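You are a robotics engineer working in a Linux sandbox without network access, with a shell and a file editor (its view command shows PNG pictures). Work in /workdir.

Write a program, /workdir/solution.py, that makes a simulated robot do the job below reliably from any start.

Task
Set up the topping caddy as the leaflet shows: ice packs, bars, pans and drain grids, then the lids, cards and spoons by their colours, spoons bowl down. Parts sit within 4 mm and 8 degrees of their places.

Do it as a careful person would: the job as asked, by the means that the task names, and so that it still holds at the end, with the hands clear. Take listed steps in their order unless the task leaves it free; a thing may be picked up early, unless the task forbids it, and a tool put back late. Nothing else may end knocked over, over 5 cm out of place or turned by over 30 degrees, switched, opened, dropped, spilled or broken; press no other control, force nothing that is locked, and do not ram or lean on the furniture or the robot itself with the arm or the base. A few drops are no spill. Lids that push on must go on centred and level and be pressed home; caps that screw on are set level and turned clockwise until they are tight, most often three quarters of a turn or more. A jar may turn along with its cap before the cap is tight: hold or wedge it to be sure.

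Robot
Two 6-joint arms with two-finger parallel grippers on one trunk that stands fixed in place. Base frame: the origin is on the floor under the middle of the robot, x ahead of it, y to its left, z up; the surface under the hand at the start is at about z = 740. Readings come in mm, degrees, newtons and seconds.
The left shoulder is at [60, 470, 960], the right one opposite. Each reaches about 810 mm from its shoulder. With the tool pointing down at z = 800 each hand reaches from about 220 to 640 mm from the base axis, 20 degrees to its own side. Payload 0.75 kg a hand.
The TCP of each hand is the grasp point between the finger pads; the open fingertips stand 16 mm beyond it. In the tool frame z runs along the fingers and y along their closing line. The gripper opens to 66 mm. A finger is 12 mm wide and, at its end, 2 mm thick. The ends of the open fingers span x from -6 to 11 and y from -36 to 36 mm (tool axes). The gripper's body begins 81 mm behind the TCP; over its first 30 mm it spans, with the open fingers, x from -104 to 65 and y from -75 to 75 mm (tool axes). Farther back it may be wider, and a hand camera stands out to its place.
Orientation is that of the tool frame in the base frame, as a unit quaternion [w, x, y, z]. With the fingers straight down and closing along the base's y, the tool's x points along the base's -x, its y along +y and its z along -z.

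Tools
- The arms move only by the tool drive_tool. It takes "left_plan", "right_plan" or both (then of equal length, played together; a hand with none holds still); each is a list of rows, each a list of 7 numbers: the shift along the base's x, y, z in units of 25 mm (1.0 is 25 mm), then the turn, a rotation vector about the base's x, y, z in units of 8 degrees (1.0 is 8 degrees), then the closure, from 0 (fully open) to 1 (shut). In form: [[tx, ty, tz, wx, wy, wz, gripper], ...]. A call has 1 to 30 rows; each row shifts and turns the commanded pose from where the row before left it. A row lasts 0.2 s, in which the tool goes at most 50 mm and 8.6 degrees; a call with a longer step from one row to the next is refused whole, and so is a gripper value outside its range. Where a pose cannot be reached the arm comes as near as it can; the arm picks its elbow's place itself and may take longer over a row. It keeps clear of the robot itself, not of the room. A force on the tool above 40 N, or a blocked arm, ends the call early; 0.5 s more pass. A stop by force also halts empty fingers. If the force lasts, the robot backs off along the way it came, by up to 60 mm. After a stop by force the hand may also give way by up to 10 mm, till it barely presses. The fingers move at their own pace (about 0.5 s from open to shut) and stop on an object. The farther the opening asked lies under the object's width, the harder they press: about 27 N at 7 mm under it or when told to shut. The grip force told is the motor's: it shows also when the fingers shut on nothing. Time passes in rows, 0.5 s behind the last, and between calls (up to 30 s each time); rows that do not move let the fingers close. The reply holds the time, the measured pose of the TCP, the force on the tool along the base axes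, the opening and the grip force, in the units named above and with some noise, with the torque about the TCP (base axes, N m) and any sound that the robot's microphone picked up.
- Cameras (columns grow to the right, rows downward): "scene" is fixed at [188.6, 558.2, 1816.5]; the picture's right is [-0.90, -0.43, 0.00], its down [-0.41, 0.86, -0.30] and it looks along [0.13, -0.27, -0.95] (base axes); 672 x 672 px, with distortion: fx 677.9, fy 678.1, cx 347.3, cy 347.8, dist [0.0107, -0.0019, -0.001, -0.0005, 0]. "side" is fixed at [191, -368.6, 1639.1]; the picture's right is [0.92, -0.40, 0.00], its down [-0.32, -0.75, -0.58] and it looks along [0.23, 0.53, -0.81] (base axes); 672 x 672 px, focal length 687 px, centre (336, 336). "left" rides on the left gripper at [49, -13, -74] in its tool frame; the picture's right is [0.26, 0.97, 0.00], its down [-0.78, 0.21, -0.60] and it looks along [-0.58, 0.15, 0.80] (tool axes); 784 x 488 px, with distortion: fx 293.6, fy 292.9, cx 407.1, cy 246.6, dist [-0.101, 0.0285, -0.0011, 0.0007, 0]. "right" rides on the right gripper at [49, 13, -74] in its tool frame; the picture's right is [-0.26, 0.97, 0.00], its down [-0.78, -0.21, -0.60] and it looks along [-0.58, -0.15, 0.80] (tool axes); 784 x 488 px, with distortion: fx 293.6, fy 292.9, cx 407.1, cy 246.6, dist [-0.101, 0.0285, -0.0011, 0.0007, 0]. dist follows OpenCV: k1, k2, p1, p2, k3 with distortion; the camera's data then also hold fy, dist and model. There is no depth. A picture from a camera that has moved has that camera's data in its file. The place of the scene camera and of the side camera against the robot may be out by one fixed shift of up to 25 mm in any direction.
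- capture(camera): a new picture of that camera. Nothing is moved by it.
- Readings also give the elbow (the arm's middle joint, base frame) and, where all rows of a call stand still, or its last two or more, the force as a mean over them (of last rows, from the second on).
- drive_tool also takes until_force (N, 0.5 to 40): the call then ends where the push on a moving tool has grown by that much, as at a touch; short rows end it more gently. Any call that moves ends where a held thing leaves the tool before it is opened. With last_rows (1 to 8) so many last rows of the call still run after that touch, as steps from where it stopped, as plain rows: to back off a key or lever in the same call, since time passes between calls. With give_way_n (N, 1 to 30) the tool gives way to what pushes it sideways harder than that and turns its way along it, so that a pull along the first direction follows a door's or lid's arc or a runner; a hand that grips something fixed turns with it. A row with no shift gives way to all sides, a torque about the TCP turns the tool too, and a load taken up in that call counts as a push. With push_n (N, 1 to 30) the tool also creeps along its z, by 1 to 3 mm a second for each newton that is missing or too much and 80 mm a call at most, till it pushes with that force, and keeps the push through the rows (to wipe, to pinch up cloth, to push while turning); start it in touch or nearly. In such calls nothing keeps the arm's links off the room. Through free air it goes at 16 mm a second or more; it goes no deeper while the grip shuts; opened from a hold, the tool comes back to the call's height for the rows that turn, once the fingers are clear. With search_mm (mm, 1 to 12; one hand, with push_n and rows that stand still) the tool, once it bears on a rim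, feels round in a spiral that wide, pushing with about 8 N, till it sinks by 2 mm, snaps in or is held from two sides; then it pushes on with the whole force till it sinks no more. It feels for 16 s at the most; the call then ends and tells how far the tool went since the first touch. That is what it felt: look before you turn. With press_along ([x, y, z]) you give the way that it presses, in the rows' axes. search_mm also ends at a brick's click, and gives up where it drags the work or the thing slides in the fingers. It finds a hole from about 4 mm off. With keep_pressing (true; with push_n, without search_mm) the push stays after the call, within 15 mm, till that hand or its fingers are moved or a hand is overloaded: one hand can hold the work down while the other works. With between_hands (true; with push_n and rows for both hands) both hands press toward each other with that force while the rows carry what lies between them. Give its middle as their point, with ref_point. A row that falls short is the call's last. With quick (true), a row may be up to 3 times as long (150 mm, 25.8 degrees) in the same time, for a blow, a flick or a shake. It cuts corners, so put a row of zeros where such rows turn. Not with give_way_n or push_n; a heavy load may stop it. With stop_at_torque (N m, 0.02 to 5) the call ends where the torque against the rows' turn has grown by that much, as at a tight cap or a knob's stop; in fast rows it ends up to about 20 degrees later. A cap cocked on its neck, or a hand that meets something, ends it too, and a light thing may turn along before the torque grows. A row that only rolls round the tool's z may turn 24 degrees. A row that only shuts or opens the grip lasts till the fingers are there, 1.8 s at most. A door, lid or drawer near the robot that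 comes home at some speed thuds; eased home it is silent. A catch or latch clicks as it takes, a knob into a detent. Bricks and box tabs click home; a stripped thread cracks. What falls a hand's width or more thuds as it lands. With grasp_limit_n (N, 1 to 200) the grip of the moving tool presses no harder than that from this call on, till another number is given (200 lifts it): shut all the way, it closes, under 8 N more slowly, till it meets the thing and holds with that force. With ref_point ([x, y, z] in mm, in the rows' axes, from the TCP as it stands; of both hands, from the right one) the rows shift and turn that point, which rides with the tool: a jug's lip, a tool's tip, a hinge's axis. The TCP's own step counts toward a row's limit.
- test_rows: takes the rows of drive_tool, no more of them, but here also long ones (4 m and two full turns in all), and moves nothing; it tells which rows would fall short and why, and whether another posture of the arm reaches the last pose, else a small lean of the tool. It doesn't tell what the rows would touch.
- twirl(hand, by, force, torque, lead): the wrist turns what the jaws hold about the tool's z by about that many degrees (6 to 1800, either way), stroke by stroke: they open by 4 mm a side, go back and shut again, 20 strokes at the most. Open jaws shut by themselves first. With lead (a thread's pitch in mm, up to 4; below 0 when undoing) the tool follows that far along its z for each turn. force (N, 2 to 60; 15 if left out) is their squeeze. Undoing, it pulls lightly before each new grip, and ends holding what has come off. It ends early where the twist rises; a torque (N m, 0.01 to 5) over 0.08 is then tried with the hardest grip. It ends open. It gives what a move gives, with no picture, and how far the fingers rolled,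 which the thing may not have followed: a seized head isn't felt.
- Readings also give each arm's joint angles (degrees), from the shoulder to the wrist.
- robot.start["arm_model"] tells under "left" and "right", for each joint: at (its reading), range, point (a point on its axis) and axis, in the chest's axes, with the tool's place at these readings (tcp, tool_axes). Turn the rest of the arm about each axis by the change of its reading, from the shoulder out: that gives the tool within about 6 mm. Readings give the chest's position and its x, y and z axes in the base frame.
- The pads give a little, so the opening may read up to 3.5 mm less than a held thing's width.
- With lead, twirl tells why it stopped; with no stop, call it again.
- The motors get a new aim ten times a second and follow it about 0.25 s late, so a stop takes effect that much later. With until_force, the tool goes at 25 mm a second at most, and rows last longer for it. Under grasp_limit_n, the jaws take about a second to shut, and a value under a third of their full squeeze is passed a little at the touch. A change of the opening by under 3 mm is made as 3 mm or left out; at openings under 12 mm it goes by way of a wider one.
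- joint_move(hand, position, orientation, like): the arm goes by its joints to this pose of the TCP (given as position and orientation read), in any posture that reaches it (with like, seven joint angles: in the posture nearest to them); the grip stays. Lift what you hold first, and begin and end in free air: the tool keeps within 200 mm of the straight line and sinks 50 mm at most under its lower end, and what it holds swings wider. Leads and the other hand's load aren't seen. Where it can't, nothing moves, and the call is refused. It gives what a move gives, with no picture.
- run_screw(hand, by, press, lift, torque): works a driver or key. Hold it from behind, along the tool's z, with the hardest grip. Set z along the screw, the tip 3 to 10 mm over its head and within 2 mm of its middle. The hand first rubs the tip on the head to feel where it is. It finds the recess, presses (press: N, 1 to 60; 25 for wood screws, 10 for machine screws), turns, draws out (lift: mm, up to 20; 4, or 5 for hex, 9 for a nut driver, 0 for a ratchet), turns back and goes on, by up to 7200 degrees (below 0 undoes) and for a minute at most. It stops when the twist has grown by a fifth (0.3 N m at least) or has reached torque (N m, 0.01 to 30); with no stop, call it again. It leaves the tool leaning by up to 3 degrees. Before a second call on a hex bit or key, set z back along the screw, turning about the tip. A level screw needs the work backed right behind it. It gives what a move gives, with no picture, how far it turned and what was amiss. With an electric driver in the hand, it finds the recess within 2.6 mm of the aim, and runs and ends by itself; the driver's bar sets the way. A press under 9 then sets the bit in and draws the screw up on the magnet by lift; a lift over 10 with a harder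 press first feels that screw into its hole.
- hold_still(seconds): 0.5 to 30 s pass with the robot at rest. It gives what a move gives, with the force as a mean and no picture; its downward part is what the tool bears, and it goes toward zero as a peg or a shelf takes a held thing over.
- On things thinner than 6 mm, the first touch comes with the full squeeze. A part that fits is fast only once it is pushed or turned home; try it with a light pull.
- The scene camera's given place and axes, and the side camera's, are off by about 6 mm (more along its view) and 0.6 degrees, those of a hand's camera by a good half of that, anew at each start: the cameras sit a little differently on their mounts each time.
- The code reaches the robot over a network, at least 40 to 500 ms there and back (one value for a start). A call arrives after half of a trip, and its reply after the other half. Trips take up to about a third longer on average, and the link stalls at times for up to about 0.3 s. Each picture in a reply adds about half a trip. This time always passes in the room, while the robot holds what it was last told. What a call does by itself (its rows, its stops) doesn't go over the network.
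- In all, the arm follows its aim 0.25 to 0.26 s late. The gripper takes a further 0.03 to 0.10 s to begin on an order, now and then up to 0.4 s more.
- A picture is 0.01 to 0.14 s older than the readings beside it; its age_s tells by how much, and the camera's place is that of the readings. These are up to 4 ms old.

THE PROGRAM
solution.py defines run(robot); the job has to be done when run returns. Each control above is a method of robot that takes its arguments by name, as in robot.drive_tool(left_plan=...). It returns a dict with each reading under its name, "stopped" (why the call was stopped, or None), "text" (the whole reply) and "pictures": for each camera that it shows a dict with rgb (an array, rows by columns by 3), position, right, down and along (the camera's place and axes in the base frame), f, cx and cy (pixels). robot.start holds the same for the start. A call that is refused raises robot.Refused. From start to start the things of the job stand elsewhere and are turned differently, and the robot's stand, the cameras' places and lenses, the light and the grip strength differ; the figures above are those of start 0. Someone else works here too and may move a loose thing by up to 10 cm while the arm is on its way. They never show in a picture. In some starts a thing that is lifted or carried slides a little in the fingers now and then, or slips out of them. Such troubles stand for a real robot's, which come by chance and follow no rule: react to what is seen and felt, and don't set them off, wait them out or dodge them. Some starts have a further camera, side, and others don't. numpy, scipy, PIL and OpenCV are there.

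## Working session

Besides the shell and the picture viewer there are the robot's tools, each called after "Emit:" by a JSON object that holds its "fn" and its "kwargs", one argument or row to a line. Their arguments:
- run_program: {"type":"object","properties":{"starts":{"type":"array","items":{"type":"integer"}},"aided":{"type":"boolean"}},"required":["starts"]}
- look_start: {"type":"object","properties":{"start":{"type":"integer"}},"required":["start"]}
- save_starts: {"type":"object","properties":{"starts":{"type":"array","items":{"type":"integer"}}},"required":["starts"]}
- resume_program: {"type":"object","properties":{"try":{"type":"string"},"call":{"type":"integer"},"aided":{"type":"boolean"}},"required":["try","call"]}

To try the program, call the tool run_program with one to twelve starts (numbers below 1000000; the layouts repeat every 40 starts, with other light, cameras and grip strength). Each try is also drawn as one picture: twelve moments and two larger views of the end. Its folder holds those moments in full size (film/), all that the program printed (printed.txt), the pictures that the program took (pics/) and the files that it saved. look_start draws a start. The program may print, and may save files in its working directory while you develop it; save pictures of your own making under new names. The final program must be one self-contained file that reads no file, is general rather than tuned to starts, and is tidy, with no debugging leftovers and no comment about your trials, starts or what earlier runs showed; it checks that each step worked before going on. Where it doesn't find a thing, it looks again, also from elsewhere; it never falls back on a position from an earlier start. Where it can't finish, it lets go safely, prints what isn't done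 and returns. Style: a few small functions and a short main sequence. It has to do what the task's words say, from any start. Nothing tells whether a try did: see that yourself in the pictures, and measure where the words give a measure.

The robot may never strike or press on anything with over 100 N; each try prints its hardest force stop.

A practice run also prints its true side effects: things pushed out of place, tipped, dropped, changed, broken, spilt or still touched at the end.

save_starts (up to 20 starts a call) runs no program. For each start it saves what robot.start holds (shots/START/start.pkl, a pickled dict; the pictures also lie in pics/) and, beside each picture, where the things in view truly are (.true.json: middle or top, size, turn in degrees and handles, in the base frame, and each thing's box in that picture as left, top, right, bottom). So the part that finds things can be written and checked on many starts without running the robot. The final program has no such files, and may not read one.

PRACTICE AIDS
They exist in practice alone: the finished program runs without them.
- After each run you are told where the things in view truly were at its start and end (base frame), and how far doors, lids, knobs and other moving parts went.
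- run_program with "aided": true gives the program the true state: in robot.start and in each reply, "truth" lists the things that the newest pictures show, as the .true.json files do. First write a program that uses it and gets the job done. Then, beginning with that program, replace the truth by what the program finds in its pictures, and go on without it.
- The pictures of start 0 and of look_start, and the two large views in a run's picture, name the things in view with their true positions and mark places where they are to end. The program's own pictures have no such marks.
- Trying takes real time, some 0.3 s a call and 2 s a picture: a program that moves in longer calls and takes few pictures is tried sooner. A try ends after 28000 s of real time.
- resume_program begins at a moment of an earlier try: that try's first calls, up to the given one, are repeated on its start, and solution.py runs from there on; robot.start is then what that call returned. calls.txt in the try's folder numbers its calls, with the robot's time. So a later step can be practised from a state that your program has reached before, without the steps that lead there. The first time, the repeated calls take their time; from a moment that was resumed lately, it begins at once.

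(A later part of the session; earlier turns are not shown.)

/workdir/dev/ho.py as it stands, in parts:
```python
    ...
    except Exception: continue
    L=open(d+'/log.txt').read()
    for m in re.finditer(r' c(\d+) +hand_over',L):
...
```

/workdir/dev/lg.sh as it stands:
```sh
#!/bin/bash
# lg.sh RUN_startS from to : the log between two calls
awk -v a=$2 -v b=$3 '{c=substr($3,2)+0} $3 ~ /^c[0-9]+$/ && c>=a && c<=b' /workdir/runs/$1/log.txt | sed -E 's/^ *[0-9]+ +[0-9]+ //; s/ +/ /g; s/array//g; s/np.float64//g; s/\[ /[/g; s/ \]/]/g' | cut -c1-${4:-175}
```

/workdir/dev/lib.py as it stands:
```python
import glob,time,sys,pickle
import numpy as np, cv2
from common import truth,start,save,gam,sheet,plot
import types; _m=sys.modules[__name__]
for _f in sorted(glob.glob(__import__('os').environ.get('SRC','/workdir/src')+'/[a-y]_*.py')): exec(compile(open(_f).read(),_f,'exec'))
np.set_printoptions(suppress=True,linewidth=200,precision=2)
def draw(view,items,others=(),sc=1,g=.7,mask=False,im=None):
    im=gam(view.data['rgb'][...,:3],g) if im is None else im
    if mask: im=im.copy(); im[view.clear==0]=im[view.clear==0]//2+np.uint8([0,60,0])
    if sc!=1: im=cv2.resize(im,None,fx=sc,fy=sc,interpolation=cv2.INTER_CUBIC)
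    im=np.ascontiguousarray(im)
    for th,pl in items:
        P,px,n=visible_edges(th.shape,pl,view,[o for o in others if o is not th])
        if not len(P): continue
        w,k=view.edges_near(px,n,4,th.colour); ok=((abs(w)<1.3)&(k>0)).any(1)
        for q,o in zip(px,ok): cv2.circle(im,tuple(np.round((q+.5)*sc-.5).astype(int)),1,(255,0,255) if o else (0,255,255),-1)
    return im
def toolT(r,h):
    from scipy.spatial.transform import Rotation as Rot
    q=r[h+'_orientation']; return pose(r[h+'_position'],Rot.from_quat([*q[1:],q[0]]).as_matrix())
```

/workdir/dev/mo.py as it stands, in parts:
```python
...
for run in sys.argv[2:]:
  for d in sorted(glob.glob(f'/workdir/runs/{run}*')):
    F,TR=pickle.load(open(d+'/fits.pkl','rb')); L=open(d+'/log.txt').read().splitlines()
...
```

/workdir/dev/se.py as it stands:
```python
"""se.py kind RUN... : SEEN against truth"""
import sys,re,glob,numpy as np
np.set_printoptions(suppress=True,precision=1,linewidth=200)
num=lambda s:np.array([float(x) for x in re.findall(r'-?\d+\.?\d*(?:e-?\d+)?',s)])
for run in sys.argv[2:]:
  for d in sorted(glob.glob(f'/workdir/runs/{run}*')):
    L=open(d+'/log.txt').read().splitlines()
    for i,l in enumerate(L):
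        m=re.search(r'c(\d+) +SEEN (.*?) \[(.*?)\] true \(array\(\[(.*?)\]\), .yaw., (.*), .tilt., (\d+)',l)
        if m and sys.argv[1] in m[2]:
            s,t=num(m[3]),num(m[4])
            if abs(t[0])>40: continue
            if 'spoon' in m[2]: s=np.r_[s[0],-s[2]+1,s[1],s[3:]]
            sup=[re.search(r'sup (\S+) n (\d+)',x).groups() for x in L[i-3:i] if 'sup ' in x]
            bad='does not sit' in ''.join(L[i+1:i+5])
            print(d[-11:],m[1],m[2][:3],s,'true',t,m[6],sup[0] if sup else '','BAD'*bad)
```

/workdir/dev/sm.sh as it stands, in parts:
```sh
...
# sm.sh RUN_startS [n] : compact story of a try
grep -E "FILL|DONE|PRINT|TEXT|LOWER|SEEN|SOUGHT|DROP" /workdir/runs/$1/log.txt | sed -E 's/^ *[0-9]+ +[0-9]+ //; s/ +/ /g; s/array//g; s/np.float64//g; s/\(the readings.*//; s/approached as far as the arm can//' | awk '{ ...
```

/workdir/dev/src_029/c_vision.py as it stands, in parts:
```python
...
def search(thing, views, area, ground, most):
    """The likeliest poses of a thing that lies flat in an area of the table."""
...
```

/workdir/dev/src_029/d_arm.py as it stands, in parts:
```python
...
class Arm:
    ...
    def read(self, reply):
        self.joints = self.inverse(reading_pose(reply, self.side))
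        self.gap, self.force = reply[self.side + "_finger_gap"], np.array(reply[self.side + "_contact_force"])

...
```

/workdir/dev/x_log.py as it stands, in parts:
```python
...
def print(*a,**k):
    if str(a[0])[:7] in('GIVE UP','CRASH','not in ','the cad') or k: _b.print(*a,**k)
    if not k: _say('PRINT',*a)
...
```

```bash
cd /workdir/dev; cat > cs.py <<'E'
"""cs.py kind RUN... : every try at seating a kind"""
import sys,glob,re,numpy as np
kind=sys.argv[1]; first=[];alls=[]
for run in sys.argv[2:]:
  for d in sorted(glob.glob(f'/workdir/runs/{run}*')):
    L=[re.sub(r' +',' ',re.sub(r'^ *\d+ +\d+ ','',l)).replace('[ ','[').replace('array','').replace('np.float64','') for l in open(d+'/log.txt').read().splitlines()]
    n=0
    for i,l in enumerate(L):
        if ' FILL ' in l: n=0
        if "'LOWER'" in l and kind in l:
            j=max(k for k in range(i) if L[k].endswith(' lower ')); 
            pl=[x for x in L[:j] if "'PLAN'" in x][-1]
            if "'seat'" not in pl: continue
            yaw=float(re.search(r"\(\[([^\]]*)\]\)",pl)[1].split(',')[-1])
            c,s=np.cos(np.radians(yaw)),np.sin(np.radians(yaw))
            ms=[np.array(re.search(r'miss \[([^\]]*)\]',x)[1].split(),float) for x in L[j:i] if 'go_on' in x]
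            F=[np.array(re.search(r'F \[([^\]]*)\]',x)[1].split(),float) for x in L[j:i] if 'go_on' in x]
            ms=[np.array([c*m[0]+s*m[1],-s*m[0]+c*m[1],m[2]]) for m in ms]
            ok='True' in l.split("'true'")[0]; h=re.search(r'\(([-\d.]+)\), .true',l)[1]
            (first if n==0 else alls).append(ok)
            if not ok or '-v' in sys.argv: print(d[-7:],L[i].split()[0],l.split("'")[3][:6],n,'ok' if ok else 'NO',h,pl.split("'")[5][0],'yaw%4.0f'%yaw,' '.join('(%.1f %.1f %.0f)'%tuple(m) for m in ms[1:4]),'Fz%.0f'%F[-1][2],l.split("'true', ")[1].replace("'yaw', ",'').replace("'tilt', ",'')[1:-2])
            n+=1
print('first',sum(first),len(first),'later',sum(alls),len(alls))
E
python cs.py card 027 029 | cut -c1-170
```

```text
tart111 c649 yellow 0 NO 11.6 l yaw-174 (-1.7 -0.3 1) (-2.0 0.5 1) (-3.6 0.7 6) Fz9 ([-0.9, 1.5, 35. ]), 0.0, 0
tart115 c553 yellow 0 NO 11.6 l yaw -88 (-0.2 -0.8 1) (-3.2 0.7 -0) (-0.7 1.1 3) Fz11 ([2.3, 0.8, 6. ]), 0.0, 16
tart115 c652 red ca 0 NO 13.4 l yaw 100 (0.3 -0.2 0) (-4.4 -1.8 3) (-4.3 -1.7 8) Fz11 ([-75.5, -0.3, 0. ]), 0.0, 0
tart115 c660 red ca 1 NO 13.3 l yaw 100 (-0.1 0.8 0) (-1.6 -2.7 3) (-1.6 -3.1 8) Fz13 ([-75.5, -0.3, 0. ]), 0.0, 0
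tart115 c668 red ca 2 NO 13.5 l yaw 100 (0.2 -0.0 -0) (-4.0 -1.5 3) (-4.1 -1.4 8) Fz10 ([-75.5, -0.3, 0. ]), 0.0, 0
tart115 c676 red ca 3 NO 13.2 l yaw 100 (0.9 0.6 -0) (-2.4 -1.6 3) (-2.5 -2.2 8) Fz12 ([-75.5, -0.3, 0. ]), 0.0, 0
tart115 c684 red ca 4 NO 13.3 l yaw 100 (0.5 -0.2 -0) (-3.2 -2.3 3) (-3.7 -2.4 8) Fz11 ([-75.5, -0.3, 0. ]), 0.0, 0
tart115 c692 red ca 5 NO 13.1 l yaw 100 (-0.1 0.0 -0) (-3.9 -1.4 3) (-4.0 -1.5 8) Fz11 ([-75.5, -0.3, 0. ]), 0.0, 0
tart115 c700 red ca 6 NO 12.9 l yaw 100 (0.5 -0.1 -0) (-3.4 -1.0 3) (-4.1 -1.4 8) Fz10 ([-75.5, -0.3, 0. ]), 0.0, 0
tart115 c708 red ca 7 NO 12.9 l yaw 100 (0.1 -0.0 -1) (-2.5 -1.8 3) (-3.2 -2.4 7) Fz11 ([-75.5, -0.3, 0. ]), 0.0, 0
tart115 c764 red ca 9 NO 13.3 l yaw 100 (0.2 -0.0 0) (-3.6 -1.2 3) (-3.9 -1.4 8) Fz12 ([-75.5, -0.3, 0. ]), 0.0, 0
tart115 c772 red ca 10 NO 13.2 l yaw 100 (1.1 0.6 0) (-2.5 -2.7 3) (-3.3 -3.1 8) Fz12 ([-75.5, -0.3, 0. ]), 0.0, 0
tart115 c780 red ca 11 NO 13.2 l yaw 100 (0.3 0.4 -1) (-3.3 -2.3 3) (-3.6 -2.3 8) Fz12 ([-75.5, -0.3, 0. ]), 0.0, 0
tart115 c789 red ca 12 NO 4.7 l yaw 100 (-0.0 -0.7 -1) (-0.0 -0.7 -2) (0.4 -0.6 -0) Fz11 ([-75.5, -0.3, 0. ]), 0.0, 0
tart115 c797 red ca 13 NO 13.4 l yaw 100 (0.1 0.5 -0) (-3.5 -1.5 3) (-3.8 -1.8 8) Fz12 ([-75.5, -0.3, 0. ]), 0.0, 0
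tart115 c805 red ca 14 NO 13.3 l yaw 100 (0.7 0.9 -1) (-3.3 -1.4 3) (-4.4 -2.0 8) Fz13 ([-75.5, -0.3, 0. ]), 0.0, 0
tart115 c813 red ca 15 NO 13.1 l yaw 100 (0.4 0.3 0) (-3.7 -1.7 2) (-3.8 -1.6 8) Fz13 ([-75.5, -0.3, 0. ]), 0.0, 0
tart115 c821 red ca 16 NO 13.3 l yaw 100 (-0.4 0.5 0) (-4.5 -0.8 3) (-4.3 -1.3 8) Fz10 ([-75.5, -0.3, 0. ]), 0.0, 0
start87 c686 green  0 NO 13.4 l yaw -91 (-0.2 0.2 1) (-0.4 2.7 3) (-0.3 3.1 8) Fz14 ([2.5, 2.1, 37. ]), 1.0, 0
start89 c625 yellow 0 NO 11.0 l yaw-166 (-0.3 1.9 2) (-1.9 -1.0 1) (-2.2 0.2 6) Fz9 ([-2.8, 3.6, 36. ]), -1.0, 1
start99 c597 yellow 0 NO 14.0 l yaw 100 (-0.4 0.1 -0) (-1.5 -3.9 13) (0.2 -2.4 3) Fz14 ([-3.7, 5.7, 33. ]), -1.0, 1
start99 c606 yellow 1 NO 13.7 l yaw 100 (1.3 -0.2 1) (-0.0 -2.9 8) (0.9 -1.8 3) Fz8 ([-2. , -1.7, 40. ]), -1.0, 1
start99 c726 red ca 0 NO 12.4 l yaw 100 (-1.0 -1.5 0) (0.5 -2.2 2) (-0.4 -4.7 7) Fz12 ([-77.5, 0. , 0. ]), 0.0, 0
tart176 c541 yellow 0 NO 11.5 l yaw  80 (0.1 -0.1 0) (1.2 -0.6 2) (1.1 -1.2 6) Fz16 ([1.6, 0.3, 37. ]), 1.0, 0
tart176 c549 yellow 1 NO 10.8 l yaw  80 (-0.2 -0.2 -1) (1.8 -0.1 1) (1.4 -0.5 6) Fz13 ([0.6, 0.1, 36. ]), 1.0, 2
tart176 c557 yellow 2 NO 9.6 l yaw  80 (-0.3 0.1 -0) (1.1 1.0 0) (0.4 0.9 4) Fz12 ([0.6, 0.1, 38. ]), 1.0, 3
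tart176 c565 yellow 3 NO 10.7 l yaw  80 (1.4 0.8 -1) (1.8 -0.8 1) (1.3 -1.8 6) Fz12 ([0.6, 0.1, 39. ]), 1.0, 5
tart176 c575 yellow 4 NO 10.9 l yaw  80 (0.5 -0.1 0) (2.6 -0.3 0) (1.4 -1.1 4) Fz14 ([3.5, 0.7, 6. ]), 0.0, 16
tart176 c609 green  0 NO 10.8 l yaw  80 (0.2 0.3 -0) (2.7 -1.1 0) (2.4 -1.5 6) Fz14 ([1.9, 0.8, 38. ]), 1.0, 1
tart176 c644 red ca 0 NO 12.5 l yaw  80 (-0.4 0.4 -0) (0.6 -0.8 2) (0.2 -1.4 8) Fz14 ([-76.1, 0.5, 0. ]), 1.0, 0
tart180 c706 yellow 0 NO 13.3 l yaw  85 (-0.8 -0.9 4) (-0.8 -2.0 3) (-1.5 -2.9 8) Fz8 ([-1.1, 1.5, 34. ]), -1.0, 1
tart180 c775 red ca 0 NO 9.7 l yaw  85 (-0.1 -0.5 1) (-0.1 0.2 0) (-0.8 -0.8 5) Fz8 ([-77.8, -0.2, 0. ]), 0.0, 0
tart180 c784 red ca 1 NO 4.7 l yaw  85 (-0.9 -0.4 0) (0.4 -0.4 -1) (0.2 -0.5 4) Fz8 ([-77.8, -0.2, 0. ]), 0.0, 0
tart182 c569 yellow 0 NO 11.7 l yaw  90 (-0.3 -0.7 1) (1.7 -1.1 1) (-1.4 -0.7 3) Fz15 ([2. , 0.1, 6. ]), 0.0, 17
tart184 c660 red ca 0 NO 12.3 l yaw -75 (-0.0 0.2 -0) (-0.1 2.0 2) (1.1 2.6 7) Fz15 ([-76. , 0.1, 0. ]), 0.0, 0
tart186 c542 yellow 0 NO 12.0 l yaw  83 (-0.5 -0.2 -0) (2.7 -0.3 1) (-0.2 -0.4 2) Fz16 ([1.3, 0.3, 6. ]), 0.0, 17
tart186 c552 yellow 1 NO 42.2 l yaw  83 (-1.2 -0.6 0) (-1.1 -1.0 2) (0.5 -1.5 4) Fz24 ([-1. , 2.1, 6. ]), 0.0, 17
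tart186 c604 yellow 2 NO 6.3 l yaw -97 (-0.7 0.0 0) (-1.5 -0.3 -0) (-0.1 -0.0 2) Fz24 ([-3.6, -1.3, 34. ]), 25.0, 89
tart186 c613 yellow 3 NO 6.3 l yaw -97 (0.3 0.5 -1) (-1.4 -0.4 -0) (-0.1 0.1 2) Fz24 ([-6.7, -0.6, 34. ]), -53.0, 91
tart186 c620 yellow 4 NO 20.0 l yaw -97 (2.6 1.0 4) (3.3 4.2 9) Fz23 ([-4.9, 1.6, 36. ]), -49.0, 91
tart186 c629 yellow 5 NO 5.8 l yaw -97 (1.8 1.4 3) (-0.2 1.4 -1) (0.0 1.3 1) Fz21 ([-5.8, 0.5, 36. ]), -31.0, 91
tart186 c638 yellow 6 NO 6.8 l yaw -97 (1.1 -0.2 1) (-1.0 -0.1 -2) (0.9 0.1 2) Fz25 ([-5.9, 1.5, 36. ]), -33.0, 92
tart186 c645 yellow 7 NO 20.6 l yaw -97 (3.5 1.8 5) (3.9 4.4 9) Fz28 ([-3.7, -0.3, 33. ]), -49.0, 92
tart186 c655 yellow 8 NO 14.7 l yaw -97 (1.8 0.4 3) (3.4 1.4 4) (3.8 2.5 9) Fz24 ([-4.6, -1.4, 36. ]), 24.0, 84
tart186 c667 yellow 9 NO 5.2 l yaw -97 (-0.2 1.5 1) (-1.3 2.3 1) (-0.6 2.5 3) Fz8 ([-3.6, -1.3, 7. ]), 32.0, 82
tart186 c676 yellow 10 NO 11.2 l yaw -97 (1.2 -0.3 0) (0.6 -0.4 1) (0.6 -0.2 2) Fz5 on
tart192 c573 yellow 0 NO 9.9 l yaw  92 (0.5 0.3 0) (3.2 0.2 0) (1.3 -0.2 3) Fz12 ([1.2, -0.1, 6. ]), 0.0, 17
tart193 c567 yellow 0 NO 13.1 l yaw  78 (0.7 0.7 -1) (0.3 0.1 2) (-2.3 0.2 4) Fz16 ([2.7, 0.9, 6. ]), 0.0, 16
tart193 c575 yellow 1 NO 13.4 l yaw  78 (0.9 -0.1 -0) (-1.3 -2.3 3) (-1.8 -4.0 8) Fz18 ([-0.8, 3.3, 37. ]), 0.0, 1
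tart193 c583 yellow 2 NO 12.5 l yaw  78 (-0.8 0.2 0) (-1.0 -1.4 2) (-1.1 -3.0 7) Fz17 ([-2.4, 0.9, 35. ]), 0.0, 1
tart193 c617 green  0 NO 12.0 l yaw  78 (0.1 -0.8 -0) (0.7 -0.3 2) (0.5 -1.1 7) Fz14 ([0.5, 0.3, 36. ]), 0.0, 1
first 34 52 later 20 53
```

```bash
cd /workdir; for r in "180 997" "186 988" "167 543" "176 472"; do set -- $r; echo == $1; grep -E "SEEN|DONE" runs/029_start$1/log.txt | grep lid | sed -E 's/^ *[0-9]+ +[0-9]+ //; s/ +/ /g; s/array//g; s/np.float64//g' | grep SEEN | cut -c1-140; done; python dev/se.py lid 029 | grep -c BAD
```

```text
== 180
c612 SEEN yellow lid [ 1.7 1.3 0.6 0.2 -1. 0. ] true (([0.9, 0.7, 0.5]), 'yaw', 0.0, 'tilt', 0)
c637 SEEN green lid [ 0.7 0.5 -0.2 0.5 0.5 -0.8] true (([0.9, 1. , 0.5]), 'yaw', 0.0, 'tilt', 0)
c662 SEEN red lid [ 1.6 0.8 0.7 0.4 -0. -0.7] true (([-75.1, 1. , 0.5]), 'yaw', 0.0, 'tilt', 0)
c997 SEEN yellow lid [ 3.1 -0.5 -0.1 0.5 -0.7 0.4] true (([2.7, 0.4, 0.5]), 'yaw', 0.0, 'tilt', 0)
c1000 SEEN green lid [ 0.5 1.3 1.4 0.3 -0.4 -0.7] true (([0.7, 1. , 0.5]), 'yaw', -1.0, 'tilt', 0)
c1003 SEEN red lid [-2.1 -0.5 -0.1 0.2 0.4 -1.2] true (([-75.3, 1. , 0.5]), 'yaw', -1.0, 'tilt', 0)
c1026 SEEN yellow lid [ 3.1 -0.1 0.1 0.6 -0.4 0.3] true (([2.7, 0.4, 0.5]), 'yaw', 0.0, 'tilt', 0)
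c1029 SEEN green lid [ 0.7 1.2 1.6 0.9 -0. -0.5] true (([0.7, 1. , 0.5]), 'yaw', -1.0, 'tilt', 0)
c1032 SEEN red lid [-2.1 0.3 1.3 0.3 0.6 -1.1] true (([-75.3, 1. , 0.5]), 'yaw', -1.0, 'tilt', 0)
== 186
c472 SEEN yellow lid [-0.1 2.3 0.4 -0.6 0.3 -0.6] true (([0.2, 2.8, 0.5]), 'yaw', -1.0, 'tilt', 0)
c497 SEEN green lid [ 1. 0.4 0.3 -0. 0.2 -0.2] true (([1. , 1.2, 0.5]), 'yaw', 0.0, 'tilt', 0)
c522 SEEN red lid [ 0.2 2.5 0.4 -0.2 1.8 -1. ] true (([-75. , 1.2, 0.5]), 'yaw', 0.0, 'tilt', 0)
c982 SEEN yellow lid [-0.6 2.7 -0.6 -0.4 0.1 -0.4] true (([0.2, 2.8, 0.5]), 'yaw', -1.0, 'tilt', 0)
c985 SEEN green lid [ 1.3 1. 0.8 -1.4 -0.1 -0.2] true (([1. , 1.2, 0.5]), 'yaw', 0.0, 'tilt', 0)
c988 SEEN red lid [ 0. 3.4 1.3 -1.3 1.5 -1. ] true (([-75. , 1.2, 0.5]), 'yaw', 0.0, 'tilt', 0)
c1011 SEEN yellow lid [-0.2 2.9 1.2 0.4 -0.6 0.1] true (([0.2, 2.8, 0.5]), 'yaw', -1.0, 'tilt', 0)
c1015 SEEN green lid [ 0.7 0.4 0.5 -0.3 -0.2 -0.3] true (([1. , 1.2, 0.5]), 'yaw', 0.0, 'tilt', 0)
c1018 SEEN red lid [-0.8 2.5 1.1 -0.6 0.6 -1.4] true (([-75. , 1.2, 0.5]), 'yaw', 0.0, 'tilt', 0)
== 167
c518 SEEN yellow lid [-1. 0.5 0.4 -0.2 -0.2 0.7] true (([-1.1, 0.7, 0.5]), 'yaw', 1.0, 'tilt', 0)
c543 SEEN green lid [ 2. 1.8 2.6 -0.7 -1.3 1. ] true (([1.8, 3. , 0.5]), 'yaw', 1.0, 'tilt', 0)
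c569 SEEN green lid [-0.4 0.7 0.6 -0. 0.1 0.9] true (([-0.1, -0. , 0.5]), 'yaw', 1.0, 'tilt', 0)
c596 SEEN red lid [ 0.1 1.3 0.8 -0.1 1.4 -0.2] true (([-76.1, -0. , 0.5]), 'yaw', 1.0, 'tilt', 0)
c841 SEEN yellow lid [-0.8 1.2 0.5 -0.1 -0.8 0.3] true (([-1.1, 0.7, 0.5]), 'yaw', 1.0, 'tilt', 0)
c844 SEEN green lid [-0.8 0. 0.8 -0.7 -0.2 1.2] true (([-0.1, -0. , 0.5]), 'yaw', 1.0, 'tilt', 0)
c847 SEEN red lid [-0.3 1.9 0.6 -0.4 1.8 -0.3] true (([-76.1, -0. , 0.5]), 'yaw', 1.0, 'tilt', 0)
== 176
c472 SEEN yellow lid [ 3.1 0.6 0.1 -0.2 0.4 -0.4] true (([3.3, 0.3, 0.5]), 'yaw', 0.0, 'tilt', 0)
c497 SEEN green lid [ 1.3 0.1 1.2 -0.2 0.6 0.8] true (([1.6, 0.4, 0.5]), 'yaw', 1.0, 'tilt', 0)
c522 SEEN red lid [-1.2 -0.6 0.7 0.1 0.8 0.3] true (([-74.4, 0.4, 0.5]), 'yaw', 1.0, 'tilt', 0)
c829 SEEN yellow lid [ 2.6 0.8 0.9 -0.9 -0.2 -0.7] true (([3.3, 0.3, 0.5]), 'yaw', 0.0, 'tilt', 0)
c832 SEEN green lid [ 1.3 0.4 0.7 -0.3 0. 0.6] true (([1.4, 1.4, 0.5]), 'yaw', 1.0, 'tilt', 0)
c835 SEEN red lid [-1. -0.3 -0.1 -0.1 0.5 0. ] true (([-74.6, 1.4, 0.5]), 'yaw', 1.0, 'tilt', 0)
3
```

```bash
cd /workdir; bash dev/lg.sh 029_start184 396 480 170 | grep -E "LOWER|PLAN|PRINT|grid pic|SOUGHT|LIKELY|SEEN|go_on|FILL" | cut -c1-165 | awk '!/go_on/ || (++n<=12)' | head -60
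```

```text
c396 fit#412 drain grid pic [396] sup 0.58 n 159 [0.6 0. 0. 0.1 0.6 -0.1]
c396 fit#413 drain grid pic [396] sup 0.63 n 180 [4.8 -0. -1.1 0.1 0.3 -0.1]
c398 fit#414 drain grid pic [396, 398] sup 0.52 n 320 [1. 0. -0.1 0.2 0.6 -0.1]
c398 fit#415 drain grid pic [396, 398] sup 0.50 n 360 [4.8 0. -1.1 0.1 0.2 -0.1]
c398 fit#416 drain grid pic [396, 398] sup 0.28 n 362 [12. 0.2 0.1 2.5 7.3 0.4]
c398 fit#417 drain grid pic [396, 398] sup 0.35 n 342 [7.7 0. -3.7 0.3 13. -0.]
c398 fit#418 drain grid pic [396, 398] sup 0.35 n 348 [6.1 0.1 -3. 0.4 5.9 -0.1]
c398 fit#419 drain grid pic [396, 398] sup 0.51 n 360 [4.8 -0. -1.2 0. 14.9 -0.2]
c398 fit#420 drain grid pic [396, 398] sup 0.51 n 360 [4.9 -0. -1.2 0. 0.2 -0.1]
c398 fit#421 drain grid pic [396, 398] sup 0.49 n 360 [4.9 0. -1.2 0.1 -14.5 -0.1]
c398 fit#422 drain grid pic [396, 398] sup 0.42 n 388 [5.2 0. -2.4 0.2 -23.6 -0.2]
c398 fit#423 drain grid pic [396, 398] sup 0.13 n 414 [-2.2 0.1 2.9 3.4 -3.7 1.2]
c398 fit#424 drain grid pic [396, 398] sup 0.24 n 58 [-5.5 0.9 -0.1 0.1 2.7 0.4]
c398 -> ('PLAN', 'seat', 'left', (0.4), ([417. , 212.4, 776.4, -0.1, -0.2, 105.7]), 'hold', ([1.4, 0.1, 27.5, 178.2, -0.1, -24.2]))
c400 fit#425 drain grid pic [400] sup 0.67 n 161 [1.3 0. 0. 0.1 0.4 0.]
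c400 fit#426 drain grid pic [400] sup 0.76 n 180 [3.8 0. -0.8 -0.1 -0.4 0.]
c402 fit#427 drain grid pic [400, 402] sup 0.67 n 326 [1.5 0. -0. 0.1 0.4 -0.]
c402 fit#428 drain grid pic [400, 402] sup 0.73 n 360 [3.8 -0. -0.8 -0.2 -0.3 -0.]
c404 L go_on 5 miss [-0.7 -0.2 -0.3] [0.1 0.3 -0.1] q [-31.7 21.1 105.5 -14.9 41.4 52.6] F [-1 -1 1]
c405 L go_on 4 miss [0.2 -0.2 0.9] [0. 0.2 -0.1] q [-31.4 21.5 105.6 -15.1 40.9 53.] F [0 0 1]
c406 L go_on 5 miss [0.6 -0.7 3.3] [-0.3 0. -0.3] q [-31.4 21.7 105.9 -15.7 40.1 53.8] F [-1 0 6]
c407 L go_on 5 miss [3. -2.1 8.2] [-0.9 -0.5 -0.1] q [-31.2 21.8 106.1 -16.3 39.1 54.4] F [-1 1 15]
c407 -> ('LOWER', 'drain grid', False, (36.0), 'true', (([-74.6, 0.6, 0.5]), 'yaw', 1.0, 'tilt', 0))
c408 PRINT the drain grid did not go in
c408 -> ('PLAN', 'seat', 'left', (0.4), ([416.8, 212.5, 776.4, -0.2, -0.2, 105.7]), 'hold', ([-2.6, 0. , 27.7, -178.4, 0.2, 23.7]))
c410 fit#430 drain grid pic [410] sup 0.75 n 181 [-0. -0. -0.1 0.2 0.4 -0.]
c410 fit#431 drain grid pic [410] sup 0.76 n 180 [-0. -0. -0.1 0.2 0.4 0.]
c412 L go_on 5 miss [-0.6 0.3 -0.4] [0.4 0.3 -0.2] q [-31.7 21.1 105.6 -14.6 41.2 52.4] F [-1 0 1]
c413 L go_on 4 miss [0.3 -0.1 0.3] [0.3 0.1 -0.2] q [-31.5 21.4 105.8 -14.9 40.5 52.9] F [0 0 2]
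c414 L go_on 5 miss [2. -0.9 2.8] [-0.2 -0.2 0.3] q [-31.4 21.8 106.1 -15.5 39.3 53.1] F [0 0 7]
c415 L go_on 5 miss [3.5 -1.7 7.6] [-0.7 -0.6 0.] q [-31.2 21.8 106.2 -16.1 38.6 54.1] F [-1 2 12]
c415 -> ('LOWER', 'drain grid', False, (35.4), 'true', (([5.7, -1.3, 57.5]), 'yaw', 1.0, 'tilt', 1))
c416 PRINT the drain grid did not go in
c416 -> ('PLAN', 'seat', 'left', (0.4), ([417. , 212.5, 776.4, -0.1, -0.3, 105.8]), 'hold', ([-2.5, 0. , 27.6, 178.2, -0.1, -24.2]))
c418 fit#433 drain grid pic [418] sup 0.74 n 177 [-0.3 0. -0.1 0.3 -1.6 0.]
c418 fit#434 drain grid pic [418] sup 0.75 n 177 [-0.3 0. -0.1 0.1 -2.1 0.]
c420 L go_on 5 miss [-0.3 0.2 0.2] [0.1 0. -0.2] q [-32.1 21.6 104.3 -12.4 42.6 50.2] F [-1 -1 1]
c421 L go_on 4 miss [-0.3 -0.4 0.8] [0.1 -0.1 -0.1] q [-32.1 21.9 104.6 -12.4 41.9 50.3] F [0 0 1]
c422 L go_on 5 miss [1.8 -1.7 2.4] [-0.5 -0.2 0.2] q [-31.9 22.4 104.6 -13.2 41. 50.9] F [0 -1 9]
c423 L go_on 5 miss [2.7 -1.8 7.] [-0.6 -0.6 0.2] q [-31.9 22.5 104.8 -13.3 40.4 51.] F [-2 1 13]
c423 -> ('LOWER', 'drain grid', False, (34.7), 'true', (([5. , -0. , 57.5]), 'yaw', 1.0, 'tilt', 2))
c424 PRINT the drain grid did not go in
c424 -> ('PLAN', 'seat', 'left', (0.3), ([416.8, 212.4, 776.7, -0.1, -0.2, 105.8]), 'hold', ([-2.6, 0.1, 27.6, 178.5, -0.1, -21.2]))
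c426 fit#436 drain grid pic [426] sup 0.73 n 173 [-0.7 0. -0.2 0.4 -3. -0.]
c426 fit#437 drain grid pic [426] sup 0.73 n 172 [-0.4 0. -0.2 0.1 -2.4 0.]
c431 -> ('LOWER', 'drain grid', False, (34.5), 'true', (([5.9, -0.3, 58.5]), 'yaw', 1.0, 'tilt', 3))
c432 PRINT the drain grid did not go in
c432 -> ('PLAN', 'seat', 'left', (0.3), ([417. , 212.4, 776.6, -0.1, -0.3, 105.8]), 'hold', ([-2.6, 0.1, 27.4, 178.6, -0.1, -19.]))
c434 fit#439 drain grid pic [434] sup 0.71 n 170 [-1. -0. -0.3 0.3 -4.9 0.]
c434 fit#440 drain grid pic [434] sup 0.71 n 164 [-0.4 0. -0.2 -0.2 -3.7 0.]
c439 -> ('LOWER', 'drain grid', False, (34.7), 'true', (([5. , -0. , 58.5]), 'yaw', 1.0, 'tilt', 3))
c440 PRINT the drain grid did not go in
c440 -> ('PLAN', 'seat', 'left', (0.3), ([417. , 212.7, 776.5, -0.1, -0.3, 105.8]), 'hold', ([-2.6, 0.1, 27.3, 179. , -0.1, -16.]))
c442 fit#442 drain grid pic [442] sup 0.79 n 166 [-1.2 -0. -0.3 0.2 -5.4 0.1]
c442 fit#443 drain grid pic [442] sup 0.77 n 164 [-0.2 -0. -0.3 -0.2 -2. 0.]
c449 -> ('LOWER', 'drain grid', np.True_, (1.4), 'true', (([5. , -0. , 57.5]), 'yaw', 1.0, 'tilt', 2))
c455 fit#447 drain grid pic [453, 455] sup 0.92 n 453 [-3.5 -0.5 0.5 -0.2 0.1 -0.1]
c455 fit#448 drain grid pic [453, 455] sup 0.92 n 453 [-3.5 -0.5 0.5 -0.2 0.1 -0.1]
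c455 fit#449 drain grid pic [453, 455] sup 0.79 n 497 [-0.6 -0.5 0.5 -0.3 -0.2 -0.1]
c455 SEEN drain grid [3.4 0.5 0.5 0.2 -0.1 0.4] true (([3. , 0.5, 0.5]), 'yaw', 1.0, 'tilt', 0)
```

```bash
cd /workdir; bash dev/lg.sh 029_start184 380 396 170 | grep -vE "go_on|settle" | cut -c1-165; cd dev; timeout 100 python ov.py 029_start184 412 413 425 426
```

```text
c380 L release [399.3 283.1 806.] d 0 miss [-0.8 0.3 -0.6] [0.2 0. 0.] q [-28 23 111 -1 45 47] gap 15.8 F [1 0 1]
c381 L creep [399.5 283.3 826.] d 21 miss [0.6 -1.1 1.5] [0.1 -0.1 -0.2] q [-28 20 110 -1 48 47] gap 15.8 F [0 0 -3]
c382 L follow [399.8 283.6 861.] d 34 miss [1.1 -1.5 3.3] [-0.1 -0.3 0.] q [-28 16 108 -1 54 46] gap 65.5 F [0 0 -2]
c382 inspect 
c383 fit#400 caddy pic [383] sup 0.87 n 227 [-0.2 -0.1 -0.7 0.2 0.2 -0.]
c384 L follow [378.3 265.3 876.1] d 30 miss [-0.4 0.2 -0.4] [0.1 0.1 0.] q [-40 15 108 17 59 -21] gap 65.5 F [3 -2 -2]
c385 fit#401 caddy pic [385] sup 0.74 n 185 [0.5 -0.1 -0.6 0.2 0. -0.]
c385 fit#402 drain grid pic [383, 385] sup 0.91 n 518 [-1.5 -0.8 0.6 -0.3 -0.2 0.2]
c385 fit#403 drain grid pic [383, 385] sup 0.91 n 520 [-1.5 -0.8 0.6 -0.3 -0.3 0.2]
c385 fit#404 drain grid pic [383, 385] sup 0.91 n 519 [-1.5 -0.8 0.6 -0.3 -0.2 0.2]
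c385 SEEN drain grid [1.5 0.8 0.6 0.3 0.2 0.4] true (([1.4, 0.6, 0.5]), 'yaw', 1.0, 'tilt', 0)
c385 fit#405 pan pic [383, 385] sup 0.76 n 603 [0.4 0.1 1.2 -0.1 -0.5 0.]
c385 fit#406 pan pic [383, 385] sup 0.77 n 603 [0.4 0.1 1.2 -0.1 -0.5 0.]
c385 fit#407 pan pic [383, 385] sup 0.76 n 603 [0.4 0.1 1.2 -0.1 -0.5 0.]
c385 DONE drain grid [1.5 0.8 0.6 0.3 0.2 0.4] true (([1.4, 0.6, 0.5]), 'yaw', 1.0, 'tilt', 0)
c385 FILL drain grid 0.0
c385 plan 
c385 -> ('PLAN', 'seat', 'left', (0.9), ([417. , 212.4, 776.4, -0.1, -0.2, 105.7]), 'hold', ([0.3, 0. , 30.3, 178.5, 0. , -23.5]))
c385 take 
c386 L follow [313.2 -51.2 829.] d 326 miss [-1.7 -0.1 -1.7] [0.5 0.1 0.] q [-70 39 83 35 33 -54] gap 65.5 F [0 -1 2]
c388 L follow [360.9 -65.1 827.4] d 51 miss [0.3 2.2 -3.2] [0.5 0.3 0.2] q [-58 54 49 -9 63 37] gap 65.5 F [-4 6 -1]
c389 fit#408 drain grid pic [387, 389] sup 0.73 n 551 [1.3 1.4 -1.3 0. 0. -0.2]
c389 fit#409 drain grid pic [387, 389] sup 0.54 n 554 [-8.2 1.4 -1.4 -0.2 -0.4 -0.1]
c389 fit#410 drain grid pic [387, 389] sup 0.73 n 551 [1.3 1.4 -1.3 -0. 0. -0.2]
c389 fit#411 drain grid pic [389] sup 0.78 n 290 [-0. -0. -0. 0.1 0. -0.]
c389 close_on 
c394 L grip 0 gap 4.0 force 28.7 moved [-1.7 0.7 0.3 -0.1 -0.2 0.]
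c395 L creep [358.6 -77.8 800.2] d 30 miss [0.4 -1.3 0.1] [0.3 0. -0.1] q [-59 60 43 -9 63 36] gap 4.0 F [1 -2 -3]
c396 fit#412 drain grid pic [396] sup 0.58 n 159 [0.6 0. 0. 0.1 0.6 -0.1]
c396 fit#413 drain grid pic [396] sup 0.63 n 180 [4.8 -0. -1.1 0.1 0.3 -0.1]
412 drain grid sup 0.58 [   1.8     0.01   13.   -178.21    0.16   24.19] [([406.0, 286.0, 792.0], -74.0, 0), ([368.0, -80.0, 789.0], -92.0, 0)]
413 drain grid sup 0.63 [   6.     -0.01   11.9  -178.34    0.2    23.77] [([406.0, 286.0, 792.0], -74.0, 0), ([368.0, -80.0, 789.0], -92.0, 0)]
425 drain grid sup 0.67 [   2.51    0.03   13.01 -178.32   -0.04   23.91] [([406.0, 286.0, 792.0], -74.0, 0), ([424.0, 212.0, 847.0], -74.0, 0)]
426 drain grid sup 0.76 [   5.94    0.03   12.12 -178.4     0.1    23.51] [([406.0, 286.0, 792.0], -74.0, 0), ([424.0, 212.0, 847.0], -74.0, 0)]
```

View /workdir/v/a.png

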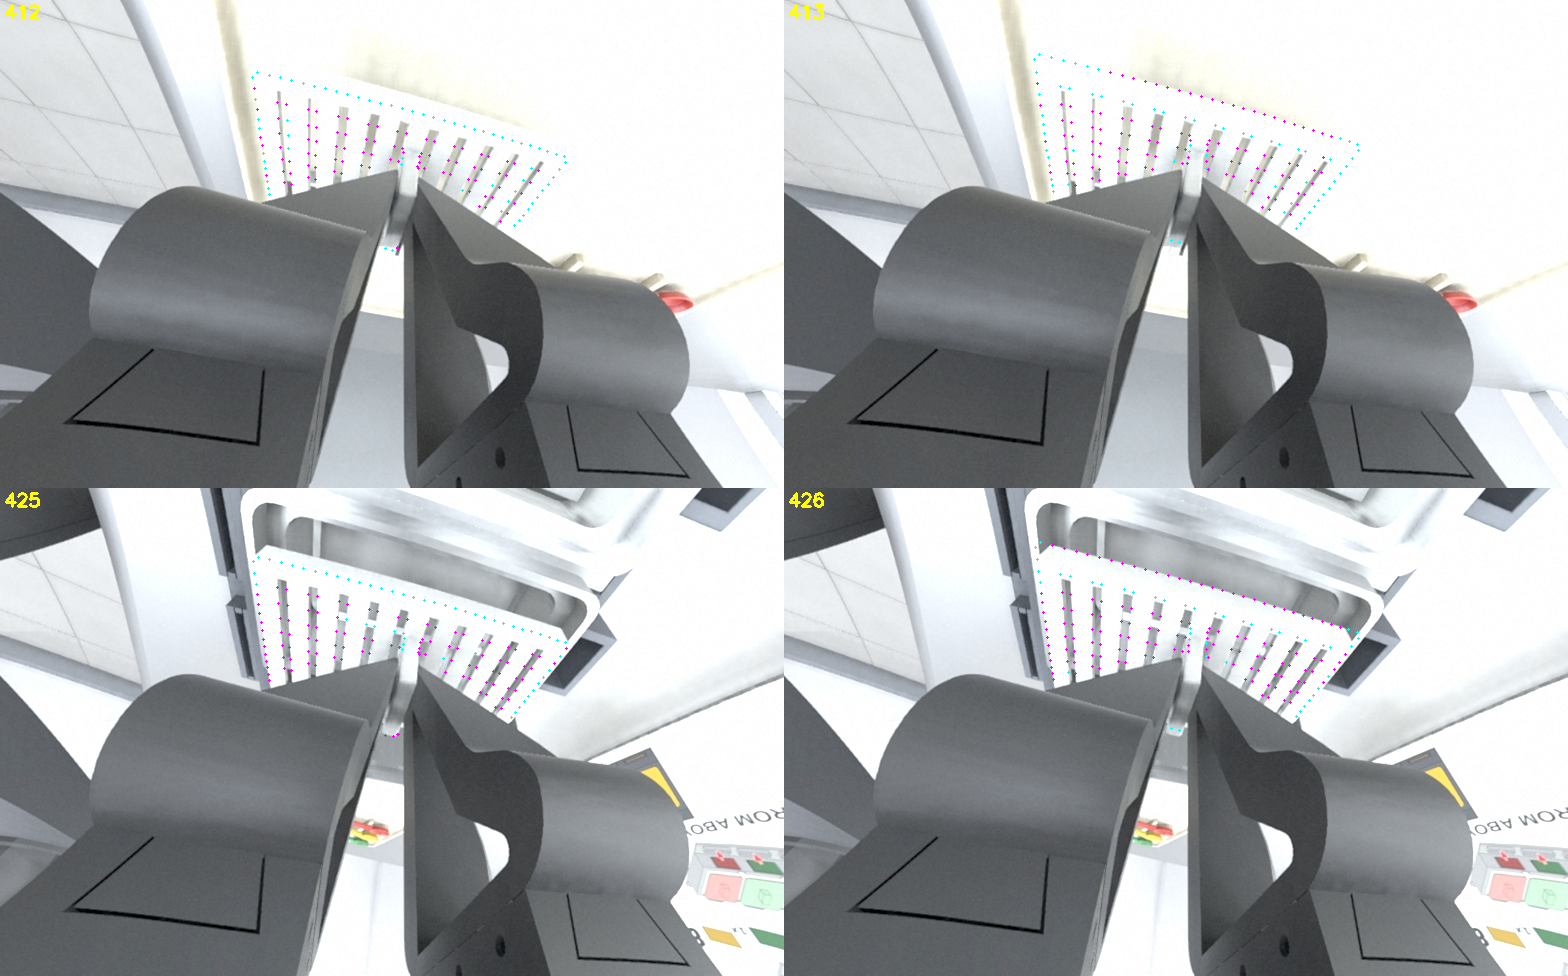

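```bash
cd /workdir; bash dev/lg.sh 029_start184 345 378 170 | grep -E "grid pic|PLAN|LOWER" | cut -c1-165; grep -n "GRID\b\|def grid" src/b_shapes.py | head; sed -n '/^def grid_shape/,/^def /p' src/b_shapes.py; sed -n '/^GRID/,+12p' src/b_shapes.py
```

```text
c351 -> ('LOWER', 'pan', np.True_, (0.0), 'true', (([0.3, -0.5, 57.]), 'yaw', 0.0, 'tilt', 1))
c357 -> ('PLAN', 'seat', 'left', (0.2), ([397.2, 286.5, 776.1, -0. , -0.5, 105.5]), 'hold', ([-2.6, -0. , 30. , 180. , 0. , 0.]))
c361 fit#389 drain grid pic [359, 361] sup 0.77 n 557 [1.7 1. -1.5 -0.1 -0. 0.2]
c361 fit#390 drain grid pic [359, 361] sup 0.78 n 557 [1.7 1. -1.6 -0.1 0. 0.2]
c361 fit#391 drain grid pic [359, 361] sup 0.77 n 557 [1.7 1. -1.6 -0.1 -0. 0.2]
c361 fit#392 drain grid pic [361] sup 0.87 n 291 [0.4 -0. -0.1 0. 0.1 -0.1]
c368 fit#393 drain grid pic [368] sup 0.66 n 165 [1. 0. -0.6 -0.2 0.8 -0.]
c368 fit#394 drain grid pic [368] sup 0.64 n 166 [1.5 -0. -1.3 -0.2 0.2 -0.]
c370 fit#395 drain grid pic [368, 370] sup 0.63 n 330 [1. 0.1 -0.7 -0.2 0.6 -0.]
c370 fit#396 drain grid pic [368, 370] sup 0.64 n 332 [1.4 -0. -1.2 -0.2 0.4 -0.]
c370 -> ('PLAN', 'seat', 'left', (0.2), ([397.2, 286.5, 776.1, -0. , -0.5, 105.5]), 'hold', ([-3.5, 0. , 28.8, -179.8, 0. , 0.4]))
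c372 fit#397 drain grid pic [372] sup 0.96 n 165 [1. -0.1 -0.5 -0.7 0.9 -0.1]
c372 fit#398 drain grid pic [372] sup 0.93 n 166 [0.3 -0.2 -0.3 -0.7 0.2 -0.2]
141:def grid_shape():
178:ICE, BAR, PAN, GRID = ice_shape(), bar_shape(), pan_shape(), grid_shape()
def grid_shape():
    blocks = [box(12, 2.5, (9, 29)), box(24.5, 46, (6, 9)), *(box((side * 21.5, side * 24.5), 46, (0, 9)) for side in (-1, 1))]
    slots, underside = (np.vstack([line((-20, y + side, z), (20, y + side, z), 5)
                                   for y in 8.6 * np.arange(-4.5, 5) for side in (-1.25, 1.25)]) for z in (9, 6))
    plate, tab = ring(24.5, 46, 9), creases(blocks[:1], 3)
    return Shape("drain grid", blocks, np.vstack([plate, slots, tab[tab[:, 2] > 10], underside]),
                 marks=np.vstack([plate[::2], slots[::3]]))


def lid_shape():
```

```bash
cd /workdir/dev; cat ov.py | head -50; cat zo.py | head -30
```

```text
"""ov.py RUN fit#... : overlays of logged fits"""
from lib import *
import json
SH={s.name:s for s in(CADDY,TRAY,RAILS,ICE,BAR,PAN,GRID,LID,CARD,SPOON,HOLDER)}
def load_run(run):
    d=glob.glob(f'/workdir/runs/{run}')[0]; F,TR=pickle.load(open(d+'/fits.pkl','rb')); return d,F,TR
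def view_of(d,data,place):
    data=dict(data); data['rgb']=cv2.imread(sorted([f for f in glob.glob(d+'/pics/*.png') if '/000_' not in f],key=lambda f:int(f.split('/')[-1].split('_')[0]))[data['n']-1])[...,::-1]
    return View(data,place,[carry(invert(data['mount']),f) for p in FINGER_PIECES for f in both_fingers(p,data['gap'])])
def rec(d,f):
    return Thing(SH[f['shape']],f['colour']),[view_of(d,*v) for v in f['views']],[Thing(SH[n],c,p) for n,c,p in f['others']]
if __name__=='__main__':
    d,F,TR=load_run(sys.argv[1]); ims=[]
    for a in sys.argv[2:]:
        grp=[F[int(i)] for i in a.split('+')]; im=None
        for f in grp:
            th,vs,ot=rec(d,f); im=draw(vs[0],[(th,f['place'])],ot,im=im)
            tr=TR.get(f['views'][0][0]['call']) or []
            print(a,th,'sup %.2f'%f['support'],to_twist(f['place']@pose(th.shape.bounds.mean(0))),[(t['centre'],t['yaw'],t['tilt']) for t in tr if f['shape'].split()[-1] in t['name']])
        cv2.putText(im,a,(4,18),0,.6,(255,255,0),2); ims.append(im)
    save('a',sheet(ims,min(2,len(ims))) if len(ims)<5 else sheet(ims,3,.7))
"""zo.py RUN:fit ... : zoomed refits"""
from ov import *
ims=[]
for a in sys.argv[1:]:
    run,i=a.split(':'); d,F,TR=load_run(run); f=F[int(i)]; th,vs,ot=rec(d,f); r=fit(th,vs,f['guess'],f['spread'],ot,f['frame'])
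    v=vs[0]; P,px,n=visible_edges(th.shape,r.place,v,ot); lo=np.maximum(px.min(0)-25,0).astype(int); hi=(px.max(0)+25).astype(int); sc=min(4,int(780/max(hi-lo)*2)/2)
    im=draw(v,[(th,r.place)],ot,sc=sc,g=1)[int(lo[1]*sc):int(hi[1]*sc),int(lo[0]*sc):int(hi[0]*sc)]
    out=np.zeros((780,780,3),np.uint8); im=im[:780,:780]; out[:im.shape[0],:im.shape[1]]=im; cv2.putText(out,a+' %.2f'%r.support,(4,770),0,.6,(255,255,0),2); ims.append(out)
    print(a,to_twist(invert(f['frame'])@r.place@invert(f['guess'])@f['frame']))
save('a',sheet(ims,2))
```

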